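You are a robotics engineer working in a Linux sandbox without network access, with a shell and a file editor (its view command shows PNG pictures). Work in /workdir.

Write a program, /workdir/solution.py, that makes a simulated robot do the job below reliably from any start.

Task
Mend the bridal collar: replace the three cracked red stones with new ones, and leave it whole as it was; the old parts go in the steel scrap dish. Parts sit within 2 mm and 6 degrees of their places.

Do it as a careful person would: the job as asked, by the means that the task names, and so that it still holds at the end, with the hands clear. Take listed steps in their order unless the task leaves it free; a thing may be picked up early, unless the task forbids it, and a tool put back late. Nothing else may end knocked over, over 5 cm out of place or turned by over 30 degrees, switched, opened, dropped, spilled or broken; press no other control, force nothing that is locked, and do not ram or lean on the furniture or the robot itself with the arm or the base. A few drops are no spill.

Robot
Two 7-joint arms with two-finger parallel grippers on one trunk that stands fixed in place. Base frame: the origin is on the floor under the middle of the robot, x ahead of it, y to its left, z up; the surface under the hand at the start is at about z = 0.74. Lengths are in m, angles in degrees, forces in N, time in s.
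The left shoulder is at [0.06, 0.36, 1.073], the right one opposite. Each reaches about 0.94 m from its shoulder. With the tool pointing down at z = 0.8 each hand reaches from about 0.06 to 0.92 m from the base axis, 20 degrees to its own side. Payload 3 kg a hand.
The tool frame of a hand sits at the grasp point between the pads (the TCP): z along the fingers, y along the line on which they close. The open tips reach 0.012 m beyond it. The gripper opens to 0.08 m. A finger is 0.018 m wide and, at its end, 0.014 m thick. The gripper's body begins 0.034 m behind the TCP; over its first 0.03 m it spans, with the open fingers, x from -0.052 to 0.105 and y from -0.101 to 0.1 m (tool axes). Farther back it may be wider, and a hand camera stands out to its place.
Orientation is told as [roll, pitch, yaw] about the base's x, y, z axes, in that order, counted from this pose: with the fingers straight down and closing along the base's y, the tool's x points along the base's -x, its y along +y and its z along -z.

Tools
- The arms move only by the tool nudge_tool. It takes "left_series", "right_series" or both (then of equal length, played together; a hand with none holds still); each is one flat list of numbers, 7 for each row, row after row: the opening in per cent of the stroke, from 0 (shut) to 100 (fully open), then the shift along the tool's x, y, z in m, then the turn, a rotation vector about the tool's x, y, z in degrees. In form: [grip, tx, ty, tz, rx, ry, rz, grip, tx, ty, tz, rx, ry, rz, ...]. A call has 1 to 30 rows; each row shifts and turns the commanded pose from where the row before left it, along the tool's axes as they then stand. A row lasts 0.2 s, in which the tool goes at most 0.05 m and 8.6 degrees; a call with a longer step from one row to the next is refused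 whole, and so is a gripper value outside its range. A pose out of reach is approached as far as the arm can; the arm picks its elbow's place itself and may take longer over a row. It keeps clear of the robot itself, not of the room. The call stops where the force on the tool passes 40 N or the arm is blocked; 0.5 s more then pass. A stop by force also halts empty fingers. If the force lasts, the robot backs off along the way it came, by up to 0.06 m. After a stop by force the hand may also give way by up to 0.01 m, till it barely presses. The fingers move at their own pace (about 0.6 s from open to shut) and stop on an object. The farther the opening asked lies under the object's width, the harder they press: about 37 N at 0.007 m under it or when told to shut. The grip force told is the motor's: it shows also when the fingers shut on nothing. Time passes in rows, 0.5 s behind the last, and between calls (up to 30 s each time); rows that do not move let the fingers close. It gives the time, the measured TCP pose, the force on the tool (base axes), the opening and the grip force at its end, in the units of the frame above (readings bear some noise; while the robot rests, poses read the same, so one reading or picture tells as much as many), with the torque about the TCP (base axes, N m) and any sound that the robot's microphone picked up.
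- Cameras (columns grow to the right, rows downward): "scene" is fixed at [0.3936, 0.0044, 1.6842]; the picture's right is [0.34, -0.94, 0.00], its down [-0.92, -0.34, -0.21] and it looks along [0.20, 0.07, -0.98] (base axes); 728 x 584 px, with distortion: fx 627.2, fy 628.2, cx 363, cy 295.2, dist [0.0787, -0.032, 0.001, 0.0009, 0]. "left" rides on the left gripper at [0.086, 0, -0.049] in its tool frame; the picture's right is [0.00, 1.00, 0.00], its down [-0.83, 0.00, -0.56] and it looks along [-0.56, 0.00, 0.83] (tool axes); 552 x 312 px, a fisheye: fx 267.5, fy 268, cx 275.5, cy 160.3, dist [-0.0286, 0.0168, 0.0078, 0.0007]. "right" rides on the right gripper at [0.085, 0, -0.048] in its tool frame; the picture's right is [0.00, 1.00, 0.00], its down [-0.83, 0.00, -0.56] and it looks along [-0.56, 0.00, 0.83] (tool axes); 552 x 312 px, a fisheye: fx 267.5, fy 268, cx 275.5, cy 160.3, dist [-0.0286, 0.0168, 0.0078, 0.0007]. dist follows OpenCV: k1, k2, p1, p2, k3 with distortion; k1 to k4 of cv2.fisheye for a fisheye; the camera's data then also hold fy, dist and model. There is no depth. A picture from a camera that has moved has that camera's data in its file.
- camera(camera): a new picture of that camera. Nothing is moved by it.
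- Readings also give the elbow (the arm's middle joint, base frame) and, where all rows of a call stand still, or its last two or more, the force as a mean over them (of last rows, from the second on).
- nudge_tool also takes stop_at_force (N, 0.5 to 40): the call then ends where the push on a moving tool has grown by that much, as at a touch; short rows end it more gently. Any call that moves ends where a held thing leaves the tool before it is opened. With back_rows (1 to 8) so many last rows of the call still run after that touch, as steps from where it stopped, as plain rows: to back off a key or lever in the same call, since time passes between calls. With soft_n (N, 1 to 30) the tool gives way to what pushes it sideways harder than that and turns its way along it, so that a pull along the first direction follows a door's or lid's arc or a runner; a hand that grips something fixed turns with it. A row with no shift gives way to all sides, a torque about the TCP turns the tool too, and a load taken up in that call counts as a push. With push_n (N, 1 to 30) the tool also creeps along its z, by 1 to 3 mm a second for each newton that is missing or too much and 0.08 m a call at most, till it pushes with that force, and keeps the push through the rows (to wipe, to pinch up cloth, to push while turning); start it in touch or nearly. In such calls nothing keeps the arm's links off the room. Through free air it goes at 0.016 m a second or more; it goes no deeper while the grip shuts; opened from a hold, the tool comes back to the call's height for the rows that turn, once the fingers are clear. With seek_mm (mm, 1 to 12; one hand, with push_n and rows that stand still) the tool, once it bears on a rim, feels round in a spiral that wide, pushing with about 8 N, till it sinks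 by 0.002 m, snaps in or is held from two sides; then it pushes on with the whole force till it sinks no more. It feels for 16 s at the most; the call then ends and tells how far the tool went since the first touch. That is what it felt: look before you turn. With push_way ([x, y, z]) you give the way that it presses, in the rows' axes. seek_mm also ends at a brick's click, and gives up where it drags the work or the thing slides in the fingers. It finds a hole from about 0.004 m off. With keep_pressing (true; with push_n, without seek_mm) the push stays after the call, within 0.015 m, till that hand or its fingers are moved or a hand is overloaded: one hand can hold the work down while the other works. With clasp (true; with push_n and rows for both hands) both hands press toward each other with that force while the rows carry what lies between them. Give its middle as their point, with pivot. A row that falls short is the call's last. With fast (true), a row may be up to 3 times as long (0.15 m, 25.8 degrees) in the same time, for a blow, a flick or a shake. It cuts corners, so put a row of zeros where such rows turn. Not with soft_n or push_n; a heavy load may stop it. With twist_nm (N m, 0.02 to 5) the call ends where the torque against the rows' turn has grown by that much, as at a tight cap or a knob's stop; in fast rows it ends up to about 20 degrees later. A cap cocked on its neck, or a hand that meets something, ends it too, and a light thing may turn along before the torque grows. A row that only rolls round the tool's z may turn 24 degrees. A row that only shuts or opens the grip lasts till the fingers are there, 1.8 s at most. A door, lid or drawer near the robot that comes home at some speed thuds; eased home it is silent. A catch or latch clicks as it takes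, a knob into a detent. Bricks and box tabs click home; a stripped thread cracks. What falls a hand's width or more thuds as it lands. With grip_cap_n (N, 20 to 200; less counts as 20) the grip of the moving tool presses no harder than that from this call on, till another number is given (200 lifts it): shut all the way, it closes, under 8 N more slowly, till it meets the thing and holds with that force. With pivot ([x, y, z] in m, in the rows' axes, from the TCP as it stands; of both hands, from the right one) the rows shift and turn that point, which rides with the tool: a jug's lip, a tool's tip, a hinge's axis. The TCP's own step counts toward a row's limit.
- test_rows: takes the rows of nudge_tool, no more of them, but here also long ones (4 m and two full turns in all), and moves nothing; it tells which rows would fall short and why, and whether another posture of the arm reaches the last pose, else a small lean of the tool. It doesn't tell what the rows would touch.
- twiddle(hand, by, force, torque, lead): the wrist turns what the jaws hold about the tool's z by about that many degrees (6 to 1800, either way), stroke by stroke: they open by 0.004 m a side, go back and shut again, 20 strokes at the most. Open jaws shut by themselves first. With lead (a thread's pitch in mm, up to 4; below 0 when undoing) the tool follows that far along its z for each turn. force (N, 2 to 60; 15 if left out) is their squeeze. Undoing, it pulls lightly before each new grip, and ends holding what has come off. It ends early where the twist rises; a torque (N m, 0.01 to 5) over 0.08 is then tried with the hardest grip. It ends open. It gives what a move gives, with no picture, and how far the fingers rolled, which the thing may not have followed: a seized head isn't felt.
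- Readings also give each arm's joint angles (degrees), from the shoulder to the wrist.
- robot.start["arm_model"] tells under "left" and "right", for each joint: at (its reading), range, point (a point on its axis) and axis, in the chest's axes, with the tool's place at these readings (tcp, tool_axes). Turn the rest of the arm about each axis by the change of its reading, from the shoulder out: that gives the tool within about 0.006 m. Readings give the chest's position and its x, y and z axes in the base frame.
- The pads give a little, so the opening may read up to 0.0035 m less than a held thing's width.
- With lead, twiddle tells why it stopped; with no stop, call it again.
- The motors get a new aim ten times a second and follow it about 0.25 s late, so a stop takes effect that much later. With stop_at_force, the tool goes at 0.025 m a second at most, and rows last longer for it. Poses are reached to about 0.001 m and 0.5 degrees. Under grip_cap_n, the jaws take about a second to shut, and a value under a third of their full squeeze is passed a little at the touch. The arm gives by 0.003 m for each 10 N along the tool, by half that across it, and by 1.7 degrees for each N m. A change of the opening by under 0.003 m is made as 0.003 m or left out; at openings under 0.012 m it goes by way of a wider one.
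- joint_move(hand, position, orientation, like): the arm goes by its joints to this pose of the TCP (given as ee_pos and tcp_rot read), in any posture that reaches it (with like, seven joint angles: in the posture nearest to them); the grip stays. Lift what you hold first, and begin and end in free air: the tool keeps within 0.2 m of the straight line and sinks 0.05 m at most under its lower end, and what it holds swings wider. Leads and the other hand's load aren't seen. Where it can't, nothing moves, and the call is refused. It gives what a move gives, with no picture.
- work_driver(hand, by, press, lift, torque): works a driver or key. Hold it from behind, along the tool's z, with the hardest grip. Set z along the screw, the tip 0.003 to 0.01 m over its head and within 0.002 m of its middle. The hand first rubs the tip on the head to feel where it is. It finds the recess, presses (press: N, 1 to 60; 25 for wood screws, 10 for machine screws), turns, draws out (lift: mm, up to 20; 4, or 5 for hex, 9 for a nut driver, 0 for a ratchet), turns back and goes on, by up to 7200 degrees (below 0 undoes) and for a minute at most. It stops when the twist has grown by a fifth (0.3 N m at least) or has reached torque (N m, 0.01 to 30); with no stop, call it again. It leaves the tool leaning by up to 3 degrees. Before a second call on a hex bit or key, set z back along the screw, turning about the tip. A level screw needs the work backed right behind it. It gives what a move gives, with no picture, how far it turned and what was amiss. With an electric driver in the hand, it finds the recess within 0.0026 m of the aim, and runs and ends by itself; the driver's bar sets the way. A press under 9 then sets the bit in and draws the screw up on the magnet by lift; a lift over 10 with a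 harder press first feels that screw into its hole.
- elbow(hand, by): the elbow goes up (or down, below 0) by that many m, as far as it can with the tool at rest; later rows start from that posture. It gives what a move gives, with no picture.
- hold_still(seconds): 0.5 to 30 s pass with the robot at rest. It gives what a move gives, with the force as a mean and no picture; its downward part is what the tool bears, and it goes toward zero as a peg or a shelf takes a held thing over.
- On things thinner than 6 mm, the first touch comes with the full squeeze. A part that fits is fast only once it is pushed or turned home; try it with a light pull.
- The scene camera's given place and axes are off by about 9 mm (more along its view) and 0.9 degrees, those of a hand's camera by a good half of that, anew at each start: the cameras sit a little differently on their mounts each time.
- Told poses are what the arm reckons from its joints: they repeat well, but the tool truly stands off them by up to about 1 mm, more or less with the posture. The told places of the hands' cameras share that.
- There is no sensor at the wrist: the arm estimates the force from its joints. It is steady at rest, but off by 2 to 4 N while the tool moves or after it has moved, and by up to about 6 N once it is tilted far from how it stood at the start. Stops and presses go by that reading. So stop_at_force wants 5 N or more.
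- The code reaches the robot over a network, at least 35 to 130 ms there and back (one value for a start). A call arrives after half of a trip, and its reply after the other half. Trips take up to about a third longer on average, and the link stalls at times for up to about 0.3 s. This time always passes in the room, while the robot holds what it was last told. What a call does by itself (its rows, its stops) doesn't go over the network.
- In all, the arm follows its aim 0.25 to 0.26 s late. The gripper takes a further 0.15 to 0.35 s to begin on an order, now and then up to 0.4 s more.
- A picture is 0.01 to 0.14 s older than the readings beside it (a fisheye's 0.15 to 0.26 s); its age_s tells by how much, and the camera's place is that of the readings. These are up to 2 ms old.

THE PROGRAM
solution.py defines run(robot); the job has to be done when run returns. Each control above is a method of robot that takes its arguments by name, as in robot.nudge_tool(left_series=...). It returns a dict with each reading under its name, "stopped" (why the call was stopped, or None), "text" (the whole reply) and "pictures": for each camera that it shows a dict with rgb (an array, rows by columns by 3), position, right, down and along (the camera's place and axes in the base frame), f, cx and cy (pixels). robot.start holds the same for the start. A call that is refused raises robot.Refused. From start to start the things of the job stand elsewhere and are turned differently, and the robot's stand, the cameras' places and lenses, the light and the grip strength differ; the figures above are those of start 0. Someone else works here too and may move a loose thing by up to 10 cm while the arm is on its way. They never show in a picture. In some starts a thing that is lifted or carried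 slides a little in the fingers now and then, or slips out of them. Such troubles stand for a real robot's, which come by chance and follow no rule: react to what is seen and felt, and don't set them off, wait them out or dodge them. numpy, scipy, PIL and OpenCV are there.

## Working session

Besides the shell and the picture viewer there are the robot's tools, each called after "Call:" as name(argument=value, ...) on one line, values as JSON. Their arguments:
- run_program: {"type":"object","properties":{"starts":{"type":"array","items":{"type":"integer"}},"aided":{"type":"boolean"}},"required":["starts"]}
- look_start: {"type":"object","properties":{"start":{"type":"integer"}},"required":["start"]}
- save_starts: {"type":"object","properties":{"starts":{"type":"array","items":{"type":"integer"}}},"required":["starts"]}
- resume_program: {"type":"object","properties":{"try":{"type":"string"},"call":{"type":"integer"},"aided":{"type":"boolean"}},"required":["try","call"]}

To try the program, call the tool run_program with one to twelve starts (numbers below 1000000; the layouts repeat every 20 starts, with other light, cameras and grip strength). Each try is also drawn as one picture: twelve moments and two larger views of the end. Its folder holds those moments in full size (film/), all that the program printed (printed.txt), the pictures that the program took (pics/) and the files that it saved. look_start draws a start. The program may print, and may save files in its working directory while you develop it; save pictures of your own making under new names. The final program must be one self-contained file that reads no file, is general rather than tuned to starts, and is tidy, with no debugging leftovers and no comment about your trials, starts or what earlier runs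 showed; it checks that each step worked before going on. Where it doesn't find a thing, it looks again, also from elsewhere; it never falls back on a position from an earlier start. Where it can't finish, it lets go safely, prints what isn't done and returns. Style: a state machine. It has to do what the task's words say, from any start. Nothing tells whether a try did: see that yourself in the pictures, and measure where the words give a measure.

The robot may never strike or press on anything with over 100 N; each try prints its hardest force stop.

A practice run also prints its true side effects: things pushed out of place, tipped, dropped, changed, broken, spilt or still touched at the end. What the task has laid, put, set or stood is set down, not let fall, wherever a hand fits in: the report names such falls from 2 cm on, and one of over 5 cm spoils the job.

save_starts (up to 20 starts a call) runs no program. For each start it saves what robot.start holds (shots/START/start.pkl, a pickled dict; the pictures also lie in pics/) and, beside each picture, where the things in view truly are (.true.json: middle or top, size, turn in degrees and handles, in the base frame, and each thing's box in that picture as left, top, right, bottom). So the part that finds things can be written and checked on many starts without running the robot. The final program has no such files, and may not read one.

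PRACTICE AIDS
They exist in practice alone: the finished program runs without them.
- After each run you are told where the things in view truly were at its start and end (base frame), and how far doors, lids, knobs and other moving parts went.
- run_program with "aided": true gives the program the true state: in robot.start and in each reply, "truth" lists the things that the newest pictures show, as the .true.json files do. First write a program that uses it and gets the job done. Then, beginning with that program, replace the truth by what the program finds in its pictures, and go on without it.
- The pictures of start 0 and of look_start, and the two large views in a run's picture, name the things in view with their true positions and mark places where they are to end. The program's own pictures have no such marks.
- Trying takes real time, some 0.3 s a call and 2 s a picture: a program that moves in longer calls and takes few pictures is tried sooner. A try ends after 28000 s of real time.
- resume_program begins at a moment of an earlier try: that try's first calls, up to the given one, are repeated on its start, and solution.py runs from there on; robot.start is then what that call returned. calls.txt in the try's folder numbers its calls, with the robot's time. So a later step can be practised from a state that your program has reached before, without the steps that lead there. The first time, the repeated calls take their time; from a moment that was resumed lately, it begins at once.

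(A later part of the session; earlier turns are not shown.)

View /workdir/v/sc0.png

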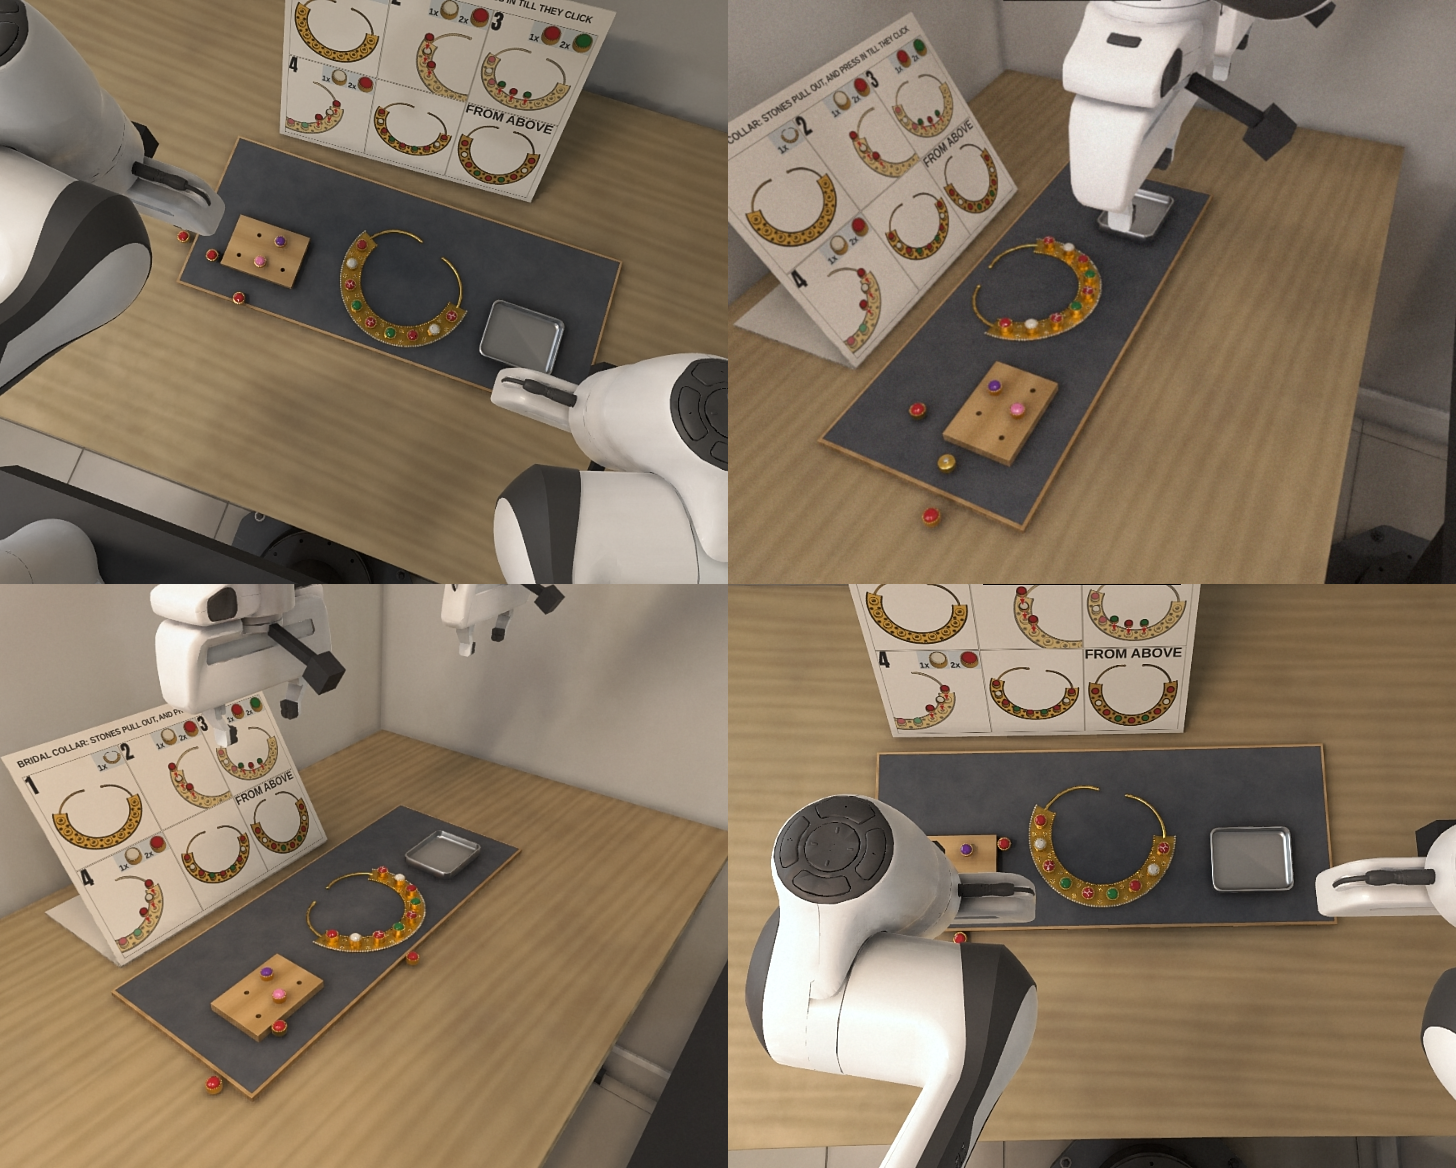

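View /workdir/v/sc1.png

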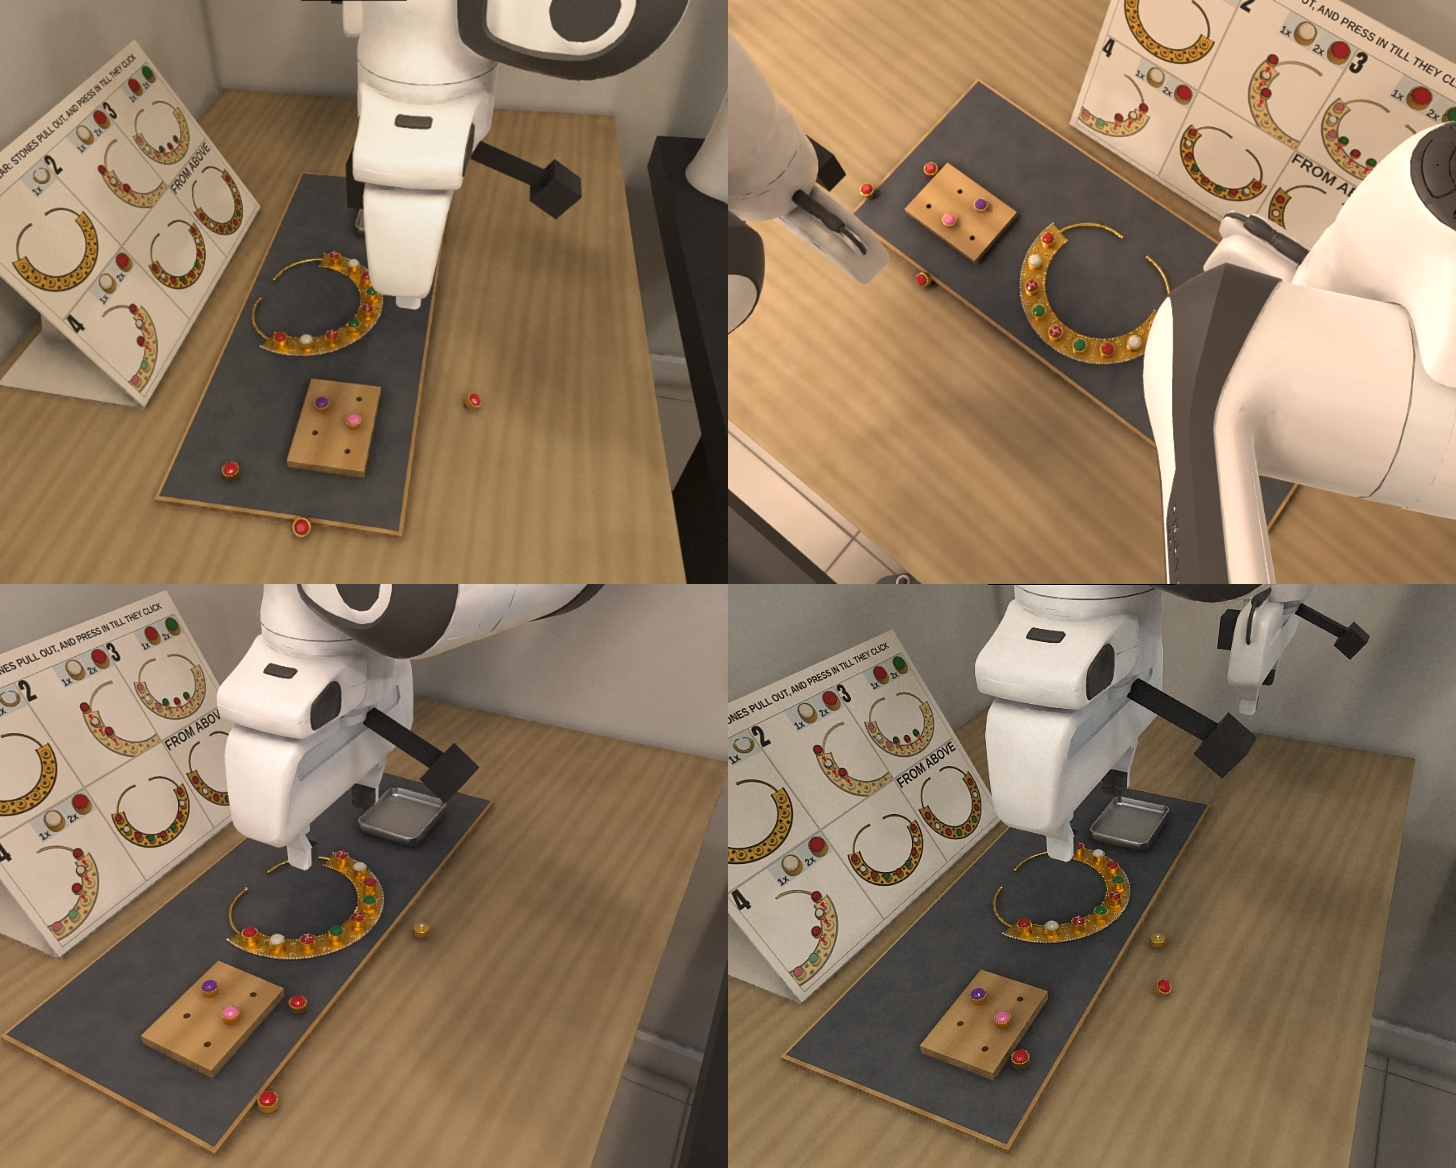

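```bash
cd /workdir; python3 -c "
import json,pickle
for s in range(20):
    th={}
    for c in ['scene','left','right']:
        for t in json.load(open(f'shots/{s}/pics/000_{c}.true.json'))['things']:
            th[(t['name'],tuple(t.get('centre',t.get('top'))))]=t
    d=pickle.load(open(f'shots/{s}/start.pkl','rb'))
    print('--',s,'cam',d['pictures']['scene']['position'])
    for k,t in sorted(th.items()):
        if k[0] in('white stone','green stone','dish','purple stone'): continue
        if k[0]=='red stone' and t['foot_top_z']==[0.751,0.768]: continue
        if k[0]=='cracked red stone': continue
        print('   ',k[0],k[1],t['yaw'],t.get('tilt'),t.get('foot_top_z'))
" 
```

```text
-- 0 cam [0.3936 0.0044 1.6842]
    bridal collar (0.606, 0.028, 0.752) -110.0 0 [0.748, 0.755]
    pink stone (0.572, 0.243, 0.765) 90.0 0 [0.757, 0.773]
    red stone (0.509, 0.253, 0.757) 153.0 0 [0.749, 0.765]
    red stone (0.557, 0.317, 0.757) -76.0 0 [0.749, 0.765]
    red stone (0.572, 0.374, 0.748) -128.0 0 [0.74, 0.756]
    steel scrap dish (0.595, -0.167, 0.758) -90.0 0 [0.749, 0.767]
-- 1 cam [0.3677 0.7029 1.3966]
    bridal collar (0.706, 0.084, 0.752) -83.0 0 [0.748, 0.755]
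    pink stone (0.631, 0.292, 0.765) 89.0 0 [0.757, 0.773]
    red stone (0.656, 0.432, 0.748) 177.0 0 [0.74, 0.756]
    red stone (0.671, 0.378, 0.757) -103.0 180 [0.749, 0.765]
    red stone (0.738, 0.331, 0.757) 90.0 0 [0.749, 0.765]
    steel scrap dish (0.64, -0.118, 0.758) -91.0 0 [0.749, 0.767]
-- 2 cam [0.1506 0.5838 1.3516]
    bridal collar (0.606, -0.017, 0.752) -77.0 0 [0.748, 0.755]
    pink stone (0.575, 0.205, 0.765) 90.0 0 [0.757, 0.773]
    red stone (0.494, 0.029, 0.748) 170.0 0 [0.74, 0.756]
    red stone (0.544, 0.237, 0.757) 79.0 0 [0.749, 0.765]
    red stone (0.55, 0.334, 0.748) -60.0 0 [0.74, 0.756]
-- 3 cam [0.4483 0.1187 1.6954]
    bridal collar (0.669, 0.104, 0.752) -104.0 0 [0.748, 0.755]
    pink stone (0.625, 0.305, 0.765) 90.0 0 [0.757, 0.773]
    red stone (0.544, 0.297, 0.748) -121.0 0 [0.74, 0.756]
    red stone (0.583, 0.394, 0.757) 19.0 0 [0.749, 0.765]
    red stone (0.674, 0.236, 0.757) 13.0 0 [0.749, 0.765]
-- 4 cam [0.4573 0.715  1.3716]
    bridal collar (0.657, 0.064, 0.752) -100.0 0 [0.748, 0.755]
    pink stone (0.569, 0.261, 0.765) 92.0 0 [0.757, 0.773]
    red stone (0.44, 0.194, 0.748) 135.0 30 [0.735, 0.761]
    red stone (0.595, 0.384, 0.749) 33.0 40 [0.735, 0.763]
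    red stone (0.684, 0.342, 0.757) 119.0 0 [0.749, 0.765]
    steel scrap dish (0.6, -0.148, 0.758) -88.0 0 [0.749, 0.767]
-- 5 cam [ 0.3682 -0.0734  1.6517]
    bridal collar (0.61, 0.105, 0.752) -93.0 0 [0.748, 0.755]
    pink stone (0.575, 0.305, 0.765) 90.0 0 [0.757, 0.773]
    red stone (0.498, 0.286, 0.749) 73.0 39 [0.735, 0.763]
    red stone (0.545, 0.419, 0.757) 91.0 0 [0.749, 0.765]
    red stone (0.617, 0.374, 0.757) -29.0 0 [0.749, 0.765]
    stone holder (0.595, 0.305, 0.755) -90.0 0 [0.749, 0.761]
-- 6 cam [0.2273 0.6129 1.296 ]
    bridal collar (0.609, 0.06, 0.752) -95.0 0 [0.748, 0.755]
    pink stone (0.575, 0.255, 0.765) 90.0 0 [0.757, 0.773]
    red stone (0.475, 0.035, 0.748) 53.0 180 [0.74, 0.756]
    red stone (0.495, 0.308, 0.748) 154.0 0 [0.74, 0.756]
    red stone (0.53, 0.206, 0.757) 85.0 0 [0.749, 0.765]
    steel scrap dish (0.595, -0.155, 0.758) -90.0 0 [0.749, 0.767]
-- 7 cam [0.3404 0.6576 1.3118]
    bridal collar (0.667, 0.022, 0.752) -87.0 0 [0.748, 0.755]
    pink stone (0.625, 0.255, 0.765) 90.0 0 [0.757, 0.773]
    red stone (0.494, 0.13, 0.748) -148.0 29 [0.735, 0.761]
    red stone (0.525, 0.059, 0.748) 98.0 180 [0.74, 0.756]
    red stone (0.588, 0.286, 0.757) -16.0 0 [0.749, 0.765]
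    steel scrap dish (0.645, -0.155, 0.758) -90.0 0 [0.749, 0.767]
-- 8 cam [0.2824 0.698  1.2677]
    bridal collar (0.662, 0.062, 0.752) -93.0 0 [0.748, 0.755]
    pink stone (0.58, 0.259, 0.765) 89.0 0 [0.757, 0.773]
    red stone (0.479, 0.206, 0.748) 34.0 180 [0.74, 0.756]
    red stone (0.52, 0.357, 0.757) 29.0 0 [0.749, 0.765]
    red stone (0.613, 0.165, 0.758) 37.0 138 [0.744, 0.773]
    steel scrap dish (0.59, -0.151, 0.758) -91.0 0 [0.749, 0.767]
-- 9 cam [0.408  0.0186 1.6757]
    bridal collar (0.614, 0.033, 0.752) -82.0 0 [0.748, 0.755]
    pink stone (0.574, 0.255, 0.765) 90.0 0 [0.757, 0.773]
    red stone (0.491, 0.07, 0.748) 48.0 0 [0.74, 0.756]
    red stone (0.582, 0.342, 0.757) 167.0 180 [0.749, 0.765]
    red stone (0.64, 0.352, 0.757) -45.0 0 [0.749, 0.765]
    steel scrap dish (0.593, -0.155, 0.758) -90.0 0 [0.749, 0.767]
-- 10 cam [0.4513 0.619  1.3548]
    bridal collar (0.661, -0.03, 0.752) -98.0 0 [0.748, 0.755]
    pink stone (0.582, 0.19, 0.765) 88.0 0 [0.757, 0.773]
    red stone (0.502, 0.219, 0.748) 135.0 0 [0.74, 0.756]
    red stone (0.577, 0.283, 0.757) 60.0 0 [0.749, 0.765]
    red stone (0.643, 0.255, 0.757) 82.0 0 [0.749, 0.765]
    steel scrap dish (0.59, -0.22, 0.758) -92.0 0 [0.749, 0.767]
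-- 11 cam [0.2831 0.7    1.2106]
    bridal collar (0.714, 0.029, 0.752) -99.0 0 [0.748, 0.755]
    pink stone (0.625, 0.255, 0.765) 90.0 0 [0.757, 0.773]
    red stone (0.559, 0.353, 0.757) 153.0 0 [0.749, 0.765]
    red stone (0.685, 0.323, 0.757) -111.0 0 [0.749, 0.765]
    red stone (0.712, 0.359, 0.757) -106.0 0 [0.749, 0.765]
-- 12 cam [0.3666 0.6168 1.3416]
    bridal collar (0.681, -0.076, 0.752) -93.0 0 [0.748, 0.755]
    red stone (0.605, 0.28, 0.748) 151.0 0 [0.74, 0.756]
    red stone (0.626, 0.228, 0.757) -61.0 0 [0.749, 0.765]
    red stone (0.719, 0.226, 0.757) -113.0 0 [0.749, 0.765]
    steel scrap dish (0.648, -0.259, 0.758) -89.0 0 [0.749, 0.767]
-- 13 cam [0.2589 0.0208 1.5989]
    bridal collar (0.652, 0.012, 0.752) -93.0 0 [0.748, 0.755]
    pink stone (0.575, 0.205, 0.765) 90.0 0 [0.757, 0.773]
    red stone (0.519, 0.23, 0.757) -36.0 0 [0.749, 0.765]
    red stone (0.542, 0.189, 0.757) -174.0 0 [0.749, 0.765]
    red stone (0.636, 0.274, 0.757) 80.0 0 [0.749, 0.765]
-- 14 cam [0.467  0.6913 1.377 ]
    bridal collar (0.756, 0.043, 0.752) -87.0 0 [0.748, 0.755]
    pink stone (0.675, 0.255, 0.765) 90.0 0 [0.757, 0.773]
    red stone (0.598, 0.341, 0.749) 117.0 39 [0.735, 0.763]
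    red stone (0.636, 0.35, 0.757) -13.0 0 [0.749, 0.765]
    red stone (0.744, 0.333, 0.757) 43.0 0 [0.749, 0.765]
-- 15 cam [0.0639 0.5341 1.3194]
    bridal collar (0.661, 0.035, 0.752) -77.0 0 [0.748, 0.755]
    pink stone (0.575, 0.255, 0.765) 90.0 0 [0.757, 0.773]
    red stone (0.477, 0.29, 0.748) 139.0 180 [0.74, 0.756]
    red stone (0.576, 0.377, 0.749) 29.0 40 [0.735, 0.763]
    red stone (0.671, 0.311, 0.757) -103.0 0 [0.749, 0.765]
-- 16 cam [ 0.5221 -0.2157  1.659 ]
    bridal collar (0.758, -0.098, 0.752) -97.0 0 [0.748, 0.755]
    pink stone (0.669, 0.127, 0.765) 91.0 0 [0.757, 0.773]
    red stone (0.674, 0.238, 0.757) 36.0 0 [0.749, 0.765]
    red stone (0.675, 0.04, 0.757) -121.0 180 [0.749, 0.765]
    red stone (0.677, 0.195, 0.757) -44.0 0 [0.749, 0.765]
    steel scrap dish (0.696, -0.283, 0.758) -89.0 0 [0.749, 0.767]
-- 17 cam [0.5328 0.032  1.7033]
    bridal collar (0.756, 0.048, 0.752) -78.0 0 [0.748, 0.755]
    pink stone (0.675, 0.255, 0.765) 90.0 0 [0.757, 0.773]
    red stone (0.592, 0.119, 0.748) -49.0 0 [0.74, 0.756]
    red stone (0.628, 0.235, 0.757) 173.0 0 [0.749, 0.765]
    red stone (0.655, 0.359, 0.757) -93.0 0 [0.749, 0.765]
    stone holder (0.695, 0.255, 0.755) -90.0 0 [0.749, 0.761]
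-- 18 cam [ 0.3923 -0.0852  1.6642]
    bridal collar (0.625, 0.046, 0.752) -95.0 0 [0.748, 0.755]
    pink stone (0.575, 0.255, 0.765) 90.0 0 [0.757, 0.773]
    red stone (0.443, 0.025, 0.748) 172.0 30 [0.736, 0.76]
    red stone (0.498, 0.079, 0.749) 169.0 39 [0.736, 0.762]
    red stone (0.546, 0.384, 0.748) -63.0 0 [0.74, 0.756]
    steel scrap dish (0.595, -0.155, 0.758) -90.0 0 [0.749, 0.767]
-- 19 cam [0.2627 0.0345 1.6925]
    bridal collar (0.641, -0.061, 0.752) -86.0 0 [0.748, 0.755]
    pink stone (0.58, 0.165, 0.765) 88.0 0 [0.757, 0.773]
    red stone (0.491, -0.12, 0.749) 9.0 39 [0.736, 0.762]
    red stone (0.647, 0.256, 0.757) -128.0 0 [0.749, 0.765]
    red stone (0.687, 0.199, 0.757) -123.0 0 [0.749, 0.765]
```

View /workdir/v/sc2.png

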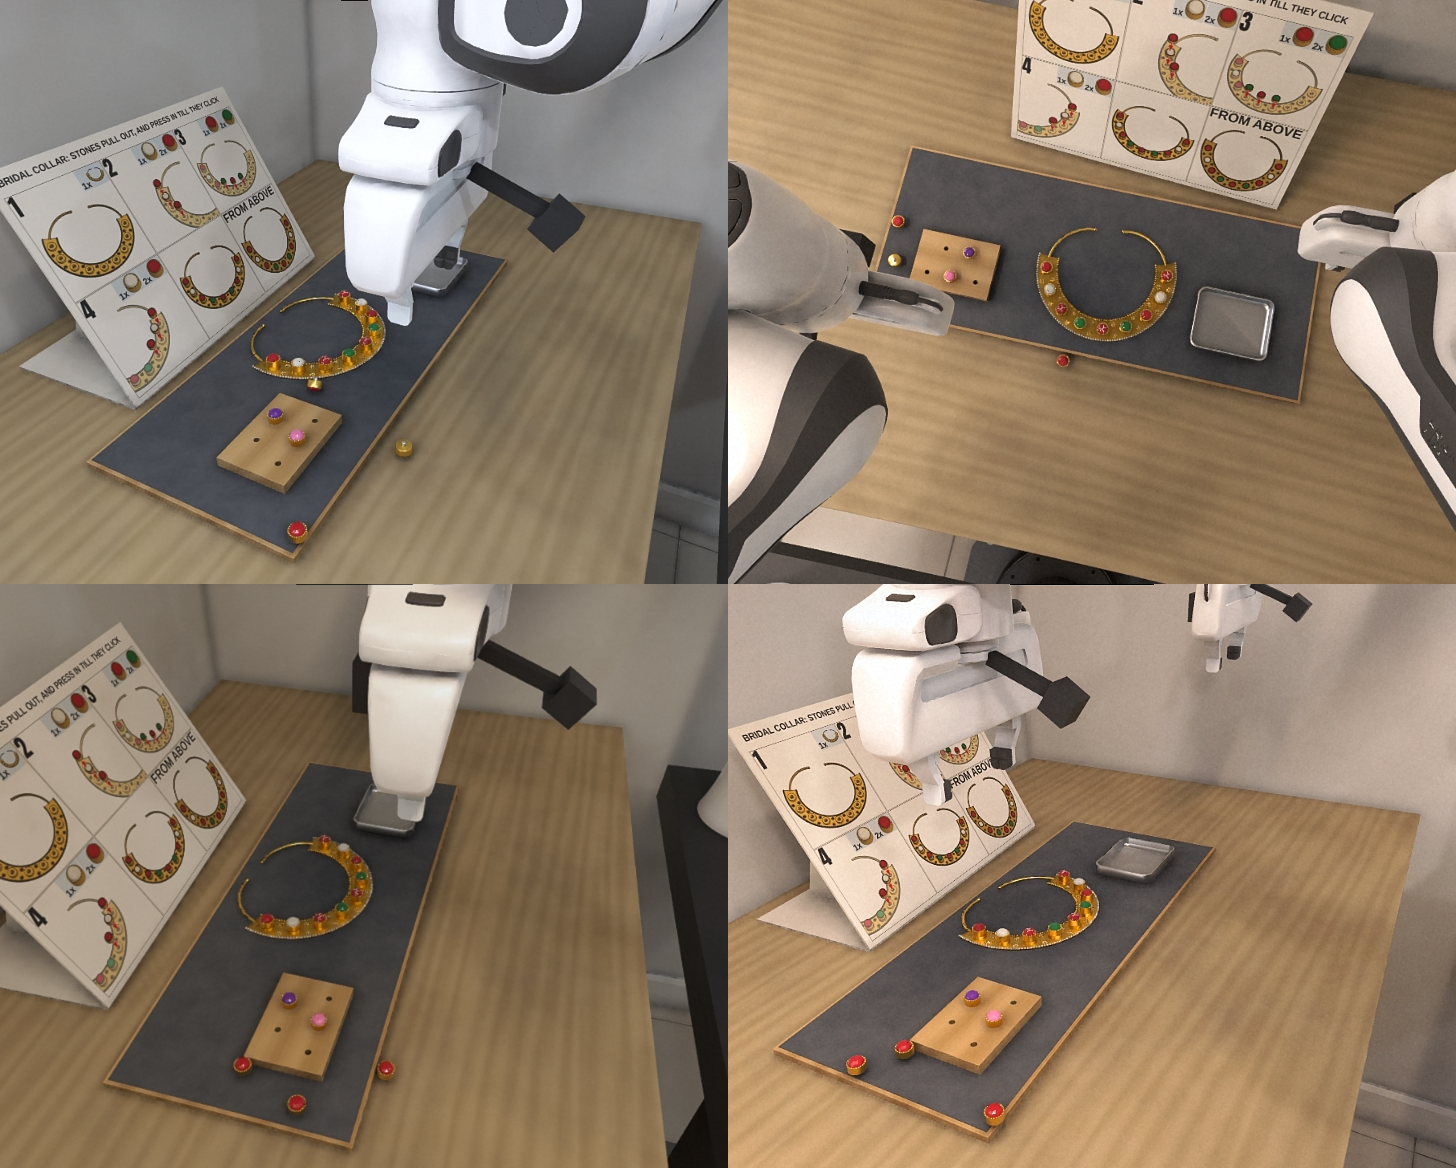

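View /workdir/v/sc3.png

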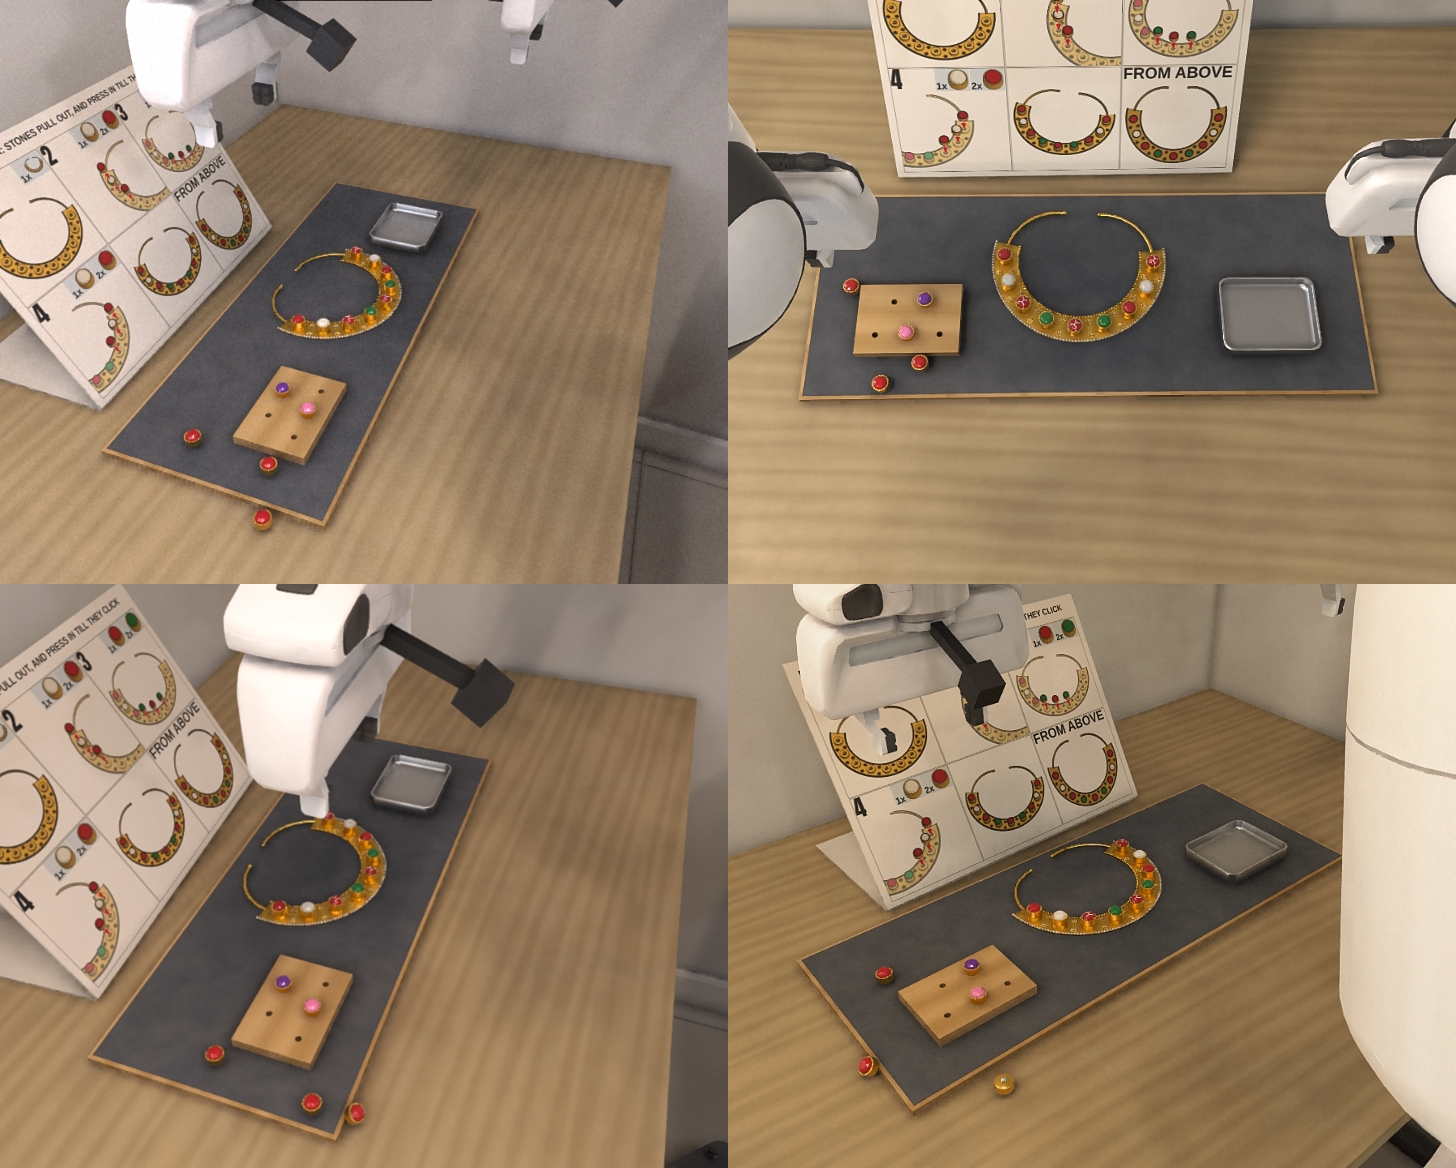

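View /workdir/v/sc4.png

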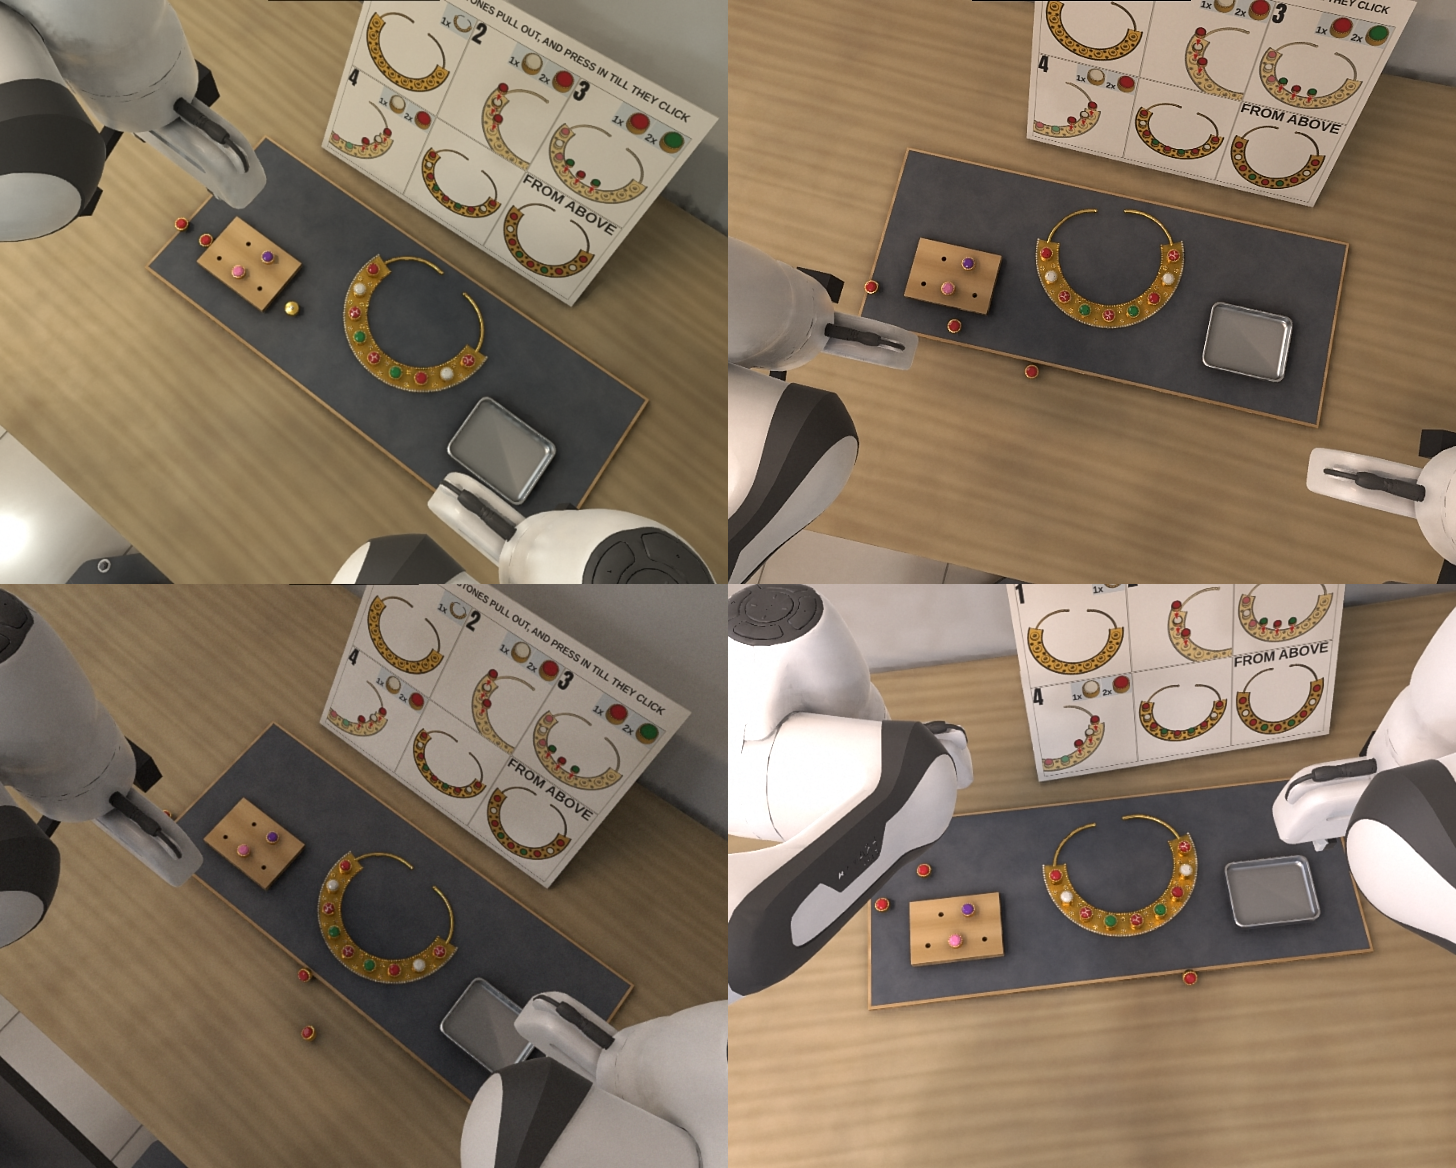

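```bash
cd /workdir; mkdir -p dev; cat > dev/lib0.py <<'EOF'
import numpy as np, cv2, pickle, os, sys
from scipy.spatial.transform import Rotation as Rot
R0 = np.diag([-1.,1.,-1.])
def rpy2R(r): return Rot.from_euler('xyz', r, degrees=True).as_matrix() @ R0
def R2rpy(R): return Rot.from_matrix(R @ R0.T).as_euler('xyz', degrees=True)
def ori(yaw=0,pitch=0,roll=0): return rpy2R([roll,pitch,yaw])
class Bot:
    def __init__(s, robot):
        s.r=robot; s.last=robot.start; s.grip={h:robot.start[h+'_finger_gap']/0.08*100 for h in('left','right')}; s.log=[]
        s.grip={h:min(100,g) for h,g in s.grip.items()}
    def pose(s,h): return np.array(s.last[h+'_ee_pos']), rpy2R(s.last[h+'_tcp_rot'])
    def rows(s,h,p,R,grip=None,step=0.04,rstep=8,n=None):
        p0,Ra=s.pose(h)
        if R is None: R=Ra
        if grip is not None: s.grip[h]=grip
        rv=Rot.from_matrix(Ra.T@R).as_rotvec()
        d=np.array(p)-p0
        if n is None: n=int(max(1,np.ceil(np.linalg.norm(d)/step),np.ceil(np.degrees(np.linalg.norm(rv))/rstep)))
        out=[]
        for i in range(n):
            Ri=Ra@Rot.from_rotvec(rv*i/n).as_matrix()
            out+= [s.grip[h]]+list(Ri.T@d/n)+list(np.degrees(rv)/n)
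        return [float(x) for x in out]
    def show(s,h,tag=''):
        r=s.last
        print(tag,h,'t',r['time_s'],r[h+'_ee_pos'],r[h+'_tcp_rot'],'F',r[h+'_wrist_force'],'gap',r[h+'_finger_gap'],r[h+'_grip_force'],'stop',r['stopped'], [l for l in r['text'].split('\n') if 'sound' in l.lower() or 'hear' in l.lower()])
    def move(s,h,p,R=None,grip=None,step=0.04,rstep=8,n=None,tag='',**kw):
        rows=s.rows(h,p,R,grip,step,rstep,n)
        for i in range(0,len(rows),210):
            s.last=s.r.nudge_tool(**{h+'_series':rows[i:i+210]},**kw)
            if s.last['stopped']: break
        s.show(h,tag)
        return s.last
    def still(s,h,grip=None,n=1,tag='',**kw):
        if grip is not None: s.grip[h]=grip
        s.last=s.r.nudge_tool(**{h+'_series':[s.grip[h],0,0,0,0,0,0]*n},**kw)
        s.show(h,tag); return s.last
    def pic(s,cam,tag=''):
        r=s.r.camera(camera=cam)
        rec={k:v for k,v in s.last.items() if k not in('pictures','arm_model')}
        rec.update({k:v for k,v in r.items() if k!='pictures'})
        rec['pic']={k:r['pictures'][cam][k] for k in r['pictures'][cam]}; rec['cam']=cam; rec['tag']=tag
        s.log.append(rec); return rec
    def save(s): pickle.dump(s.log,open('log.pkl','wb'))
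EOF
cat > dev/e1.py <<'EOF'
import time
def run(robot):
    print(os.getcwd(), os.path.exists('/workdir/dev/lib0.py'), [a for a in dir(robot) if not a.startswith('_')])
    b=Bot(robot)
    print(robot.start['truth'])
    t=time.time()
    r=b.move('left',[0.55,0.2,0.90],ori())
    print(time.time()-t, r.keys(), r['pictures'].keys()); print(r['text'])
    t=time.time()
    r=b.pic('left'); print(time.time()-t, r.keys()); print(r['text'])
    b.move('right',[0.5,-0.3,1.0],ori())
    for p in [(0.494,0.13,0.775),(0.525,0.059,0.78),(0.588,0.286,0.785),(0.598,0.019,0.79)]:
        b.move('left',[p[0],p[1],0.83],ori())
        b.pic('left')
        b.move('left',p,ori())
        b.pic('left')
        b.move('left',[p[0],p[1],0.83],ori())
    b.save()
EOF
cat dev/lib0.py dev/e1.py > solution.py
```

```text
(no output)
```

Call:
run_program(starts=[7], aided=true)

```text
start 7: the program ran to its end; ended at 17 s after 23 calls; force stops 0; side effects: none; picture: runs/002_start7/film.png
truly, at the start (base frame, m): bridal collar middle [0.667, 0.022, 0.752], turned -87.0 degrees; red stone middle [0.678, 0.111, 0.76], turned -87.0 degrees; white stone middle [0.646, 0.102, 0.76], turned -87.0 degrees; red stone middle [0.494, 0.13, 0.748], turned -148.0 degrees; green stone middle [0.603, 0.052, 0.76], turned -87.0 degrees; red stone middle [0.588, 0.286, 0.757], turned -16.0 degrees; green stone middle [0.606, -0.014, 0.76], turned -87.0 degrees; red stone middle [0.626, -0.041, 0.76], turned -87.0 degrees; white stone middle [0.655, -0.059, 0.76], turned -87.0 degrees; red stone middle [0.525, 0.059, 0.748], turned 98.0 degrees; cracked red stone middle [0.619, 0.081, 0.76], turned -87.0 degrees; cracked red stone middle [0.598, 0.019, 0.76], turned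 -87.0 degrees; cracked red stone middle [0.688, -0.064, 0.76], turned -87.0 degrees; dish top [0.645, -0.155, 0.753], turned -90.0 degrees; steel scrap dish middle [0.645, -0.155, 0.758], turned -90.0 degrees; pink stone middle [0.625, 0.255, 0.765], turned 90.0 degrees
truly, at the end (base frame, m): bridal collar middle [0.667, 0.022, 0.752], turned -87.0 degrees; red stone middle [0.678, 0.111, 0.76], turned -87.0 degrees; white stone middle [0.646, 0.102, 0.76], turned -87.0 degrees; red stone middle [0.494, 0.13, 0.748], turned -148.0 degrees; green stone middle [0.603, 0.052, 0.76], turned -87.0 degrees; red stone middle [0.588, 0.286, 0.757], turned -16.0 degrees; green stone middle [0.606, -0.014, 0.76], turned -87.0 degrees; red stone middle [0.626, -0.041, 0.76], turned -87.0 degrees; white stone middle [0.655, -0.059, 0.76], turned -87.0 degrees; red stone middle [0.525, 0.059, 0.748], turned 98.0 degrees; cracked red stone middle [0.619, 0.081, 0.76], turned -87.0 degrees; cracked red stone middle [0.598, 0.019, 0.76], turned -87.0 degrees; cracked red stone middle [0.688, -0.064, 0.76], turned -87.0 degrees; dish top [0.645, -0.155, 0.753], turned -90.0 degrees; grey work board middle [0.685, 0.05, 0.744], turned -90.0 degrees; steel scrap dish middle [0.645, -0.155, 0.758], turned -90.0 degrees
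.8998]
left_tcp_rot: [0.0, 0.0, 0.1]
left_wrist_force: [-0.9, -0.4, 0.6]
left_wrist_torque: [0.13, 0.06, 0.1]
left_finger_gap: 0.08
left_grip_force: 0.2
left_joint angles: [9.1, 10.2, 8.8, 134.0, -2.7, 35.9, 20.1]
left_elbow: [0.1931, 0.326, 1.37]
right_ee_pos: [0.4887, -0.166, 0.9833]
right_tcp_rot: [0.0, 0.0, 0.1]
right_wrist_force: [-0.9, -0.1, 0.6]
right_wrist_torque: [0.07, -0.04, -0.01]
right_finger_gap: 0.08
right_grip_force: 0.0
right_joint angles: [18.9, -6.1, 5.4, 139.8, 0.8, 46.3, 23.7]
right_elbow: [0.103, -0.3371, 1.3961]
left joints allow a turn about the tool's z of: [270.0, -100.0]
chest position: [-0.0002, 0.0, 1.0729]
chest axes: [[1.0, 0.0, 0.0002], [0.0, 1.0, 0.0], [-0.0002, 0.0, 1.0]]
0.7980861663818359 dict_keys(['stopped', 'text', 'time_s', 'left_ee_pos', 'left_tcp_rot', 'left_wrist_force', 'left_wrist_torque', 'left_finger_gap', 'left_grip_force', 'left_joint angles', 'left_elbow', 'right_ee_pos', 'right_tcp_rot', 'right_wrist_force', 'right_wrist_torque', 'right_finger_gap', 'right_grip_force', 'right_joint angles', 'right_elbow', "left joints allow a turn about the tool's z of", 'chest position', 'chest axes', 'truth', 'taken', 'pic', 'cam', 'tag'])
taken
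 right t 3.0 [0.4997, -0.3004, 0.9999] [0.1, 0.1, 0.1] F [-1.2, -0.6, 1.6] gap 0.08 0.1 stop None []
 left t 4.1 [0.4941, 0.13, 0.8298] [0.1, -0.1, 0.1] F [-0.6, -1.1, 1.6] gap 0.08 0.1 stop None []
 left t 5.1 [0.4942, 0.1293, 0.7755] [0.0, 0.0, 0.0] F [-0.1, 1.0, 1.5] gap 0.08 0.0 stop None []
 left t 6.1 [0.4936, 0.1303, 0.8299] [0.0, -0.1, 0.0] F [-0.2, -0.3, -0.8] gap 0.08 0.1 stop None []
 left t 7.1 [0.5254, 0.0594, 0.8301] [0.1, 0.0, 0.0] F [-0.6, 0.0, 1.8] gap 0.08 0.2 stop None []
 left t 8.2 [0.5246, 0.0584, 0.7803] [0.0, -0.1, 0.0] F [-0.3, -0.2, 1.3] gap 0.08 0.0 stop None []
 left t 9.2 [0.5251, 0.0593, 0.8295] [-0.3, 0.3, 0.1] F [-0.3, -0.6, -0.3] gap 0.08 0.1 stop None []
 left t 10.9 [0.5889, 0.287, 0.8303] [-0.3, -0.1, -0.4] F [-1.8, 0.6, 0.9] gap 0.08 0.0 stop None []
 left t 11.9 [0.5882, 0.2851, 0.7856] [0.2, 0.0, 0.3] F [-0.6, 0.4, 2.3] gap 0.08 0.0 stop None []
 left t 13.0 [0.5872, 0.2865, 0.8293] [0.2, 0.0, -0.1] F [-1.2, 0.1, -0.4] gap 0.08 0.1 stop None []
 left t 15.0 [0.5989, 0.0184, 0.8301] [0.1, 0.0, -0.1] F [0.1, -0.4, 1.0] gap 0.08 0.1 stop None []
 left t 16.0 [0.5977, 0.0198, 0.7899] [-0.1, -0.1, -0.1] F [0.7, -0.6, 2.6] gap 0.08 0.1 stop None []
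 left t 17.0 [0.5971, 0.0191, 0.8299] [-0.1, 0.0, -0.2] F [0.5, 0.0, 1.4] gap 0.08 0.0 stop None []
```

```bash
cd /workdir; ls runs/002_start7 runs/002_start7/pics; head -c 600 runs/002_start7/printed.txt; echo; grep -n "dict_keys" runs/002_start7/printed.txt | cut -c1-700; head -8 runs/002_start7/calls.txt | cut -c1-250
```

```text
runs/002_start7:
calls.txt
film
film.png
log.pkl
pics
printed.txt
solution.py

runs/002_start7/pics:
000_left.json
000_left.png
000_right.json
000_right.png
000_scene.json
000_scene.png
002_left.json
002_left.png
005_left.json
005_left.png
008_left.json
008_left.png
011_left.json
011_left.png
013_left.json
013_left.png
017_left.json
017_left.png
019_left.json
019_left.png
022_left.json
022_left.png
025_left.json
025_left.png
/workdir/runs/002_start7 True ['Refused', 'start']
[{'name': 'bridal collar', 'centre': [0.667, 0.022, 0.752], 'size': [0.207, 0.169, 0.007], 'yaw': -87.0, 'tilt': 0, 'foot_top_z': [0.748, 0.755]}, {'name': 'red stone', 'centre': [0.678, 0.111, 0.76], 'size': [0.018, 0.018, 0.016], 'yaw': -87.0, 'tilt': 0, 'foot_top_z': [0.751, 0.768]}, {'name': 'white stone', 'centre': [0.646, 0.102, 0.76], 'size': [0.018, 0.018, 0.016], 'yaw': -87.0, 'tilt': 0, 'foot_top_z': [0.751, 0.768]}, {'name': 'red stone', 'centre': [0.494, 0.13, 0.748], 'size': [0.018, 0.018, 0.016], 'yaw': -148.0, 'tilt': 29, 'foot_
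4:0.9862217903137207 dict_keys(['stopped', 'text', 'time_s', 'left_ee_pos', 'left_tcp_rot', 'left_wrist_force', 'left_wrist_torque', 'left_finger_gap', 'left_grip_force', 'left_joint angles', 'left_elbow', 'right_ee_pos', 'right_tcp_rot', 'right_wrist_force', 'right_wrist_torque', 'right_finger_gap', 'right_grip_force', 'right_joint angles', 'right_elbow', "left joints allow a turn about the tool's z of", 'chest position', 'chest axes', 'truth', 'pictures']) dict_keys([])
25:0.7980861663818359 dict_keys(['stopped', 'text', 'time_s', 'left_ee_pos', 'left_tcp_rot', 'left_wrist_force', 'left_wrist_torque', 'left_finger_gap', 'left_grip_force', 'left_joint angles', 'left_elbow', 'right_ee_pos', 'right_tcp_rot', 'right_wrist_force', 'right_wrist_torque', 'right_finger_gap', 'right_grip_force', 'right_joint angles', 'right_elbow', "left joints allow a turn about the tool's z of", 'chest position', 'chest axes', 'truth', 'taken', 'pic', 'cam', 'tag'])
1 1.6 s nudge_tool
2 1.6 s camera
3 3.0 s nudge_tool
4 4.1 s nudge_tool
5 4.2 s camera
6 5.1 s nudge_tool
7 5.2 s camera
8 6.1 s nudge_tool
```

```bash
cd /workdir; cat > dev/mont.py <<'EOF'
import sys, pickle, numpy as np, cv2
from PIL import Image
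def mont(ims, cols, path, scale=1):
    h=max(i.shape[0] for i in ims); w=max(i.shape[1] for i in ims)
    rows=(len(ims)+cols-1)//cols
    out=np.zeros((rows*h,cols*w,3),np.uint8)
    for k,i in enumerate(ims): out[(k//cols)*h:(k//cols)*h+i.shape[0],(k%cols)*w:(k%cols)*w+i.shape[1]]=i
    if scale!=1: out=cv2.resize(out,None,fx=scale,fy=scale,interpolation=cv2.INTER_CUBIC)
    Image.fromarray(out).save(path)
if __name__=='__main__':
    L=pickle.load(open(sys.argv[1]+'/log.pkl','rb'))
    idx=eval(sys.argv[2]) if len(sys.argv)>2 else range(len(L))
    cols=int(sys.argv[3]) if len(sys.argv)>3 else 3
    sc=float(sys.argv[4]) if len(sys.argv)>4 else 1
    crop=eval(sys.argv[5]) if len(sys.argv)>5 else None
    ims=[]
    for i in idx:
        im=L[i]['pic']['rgb'].copy()
        if crop: im=im[crop[1]:crop[3],crop[0]:crop[2]].copy()
        im=cv2.resize(im,None,fx=sc,fy=sc,interpolation=cv2.INTER_CUBIC)
        cv2.putText(im,f"{i} {L[i]['tag']}",(3,14),0,0.5,(255,255,0),1); ims.append(im)
    mont(ims,cols,'v/m.png')
EOF
python3 dev/mont.py runs/002_start7
```

```text
(no output)
```

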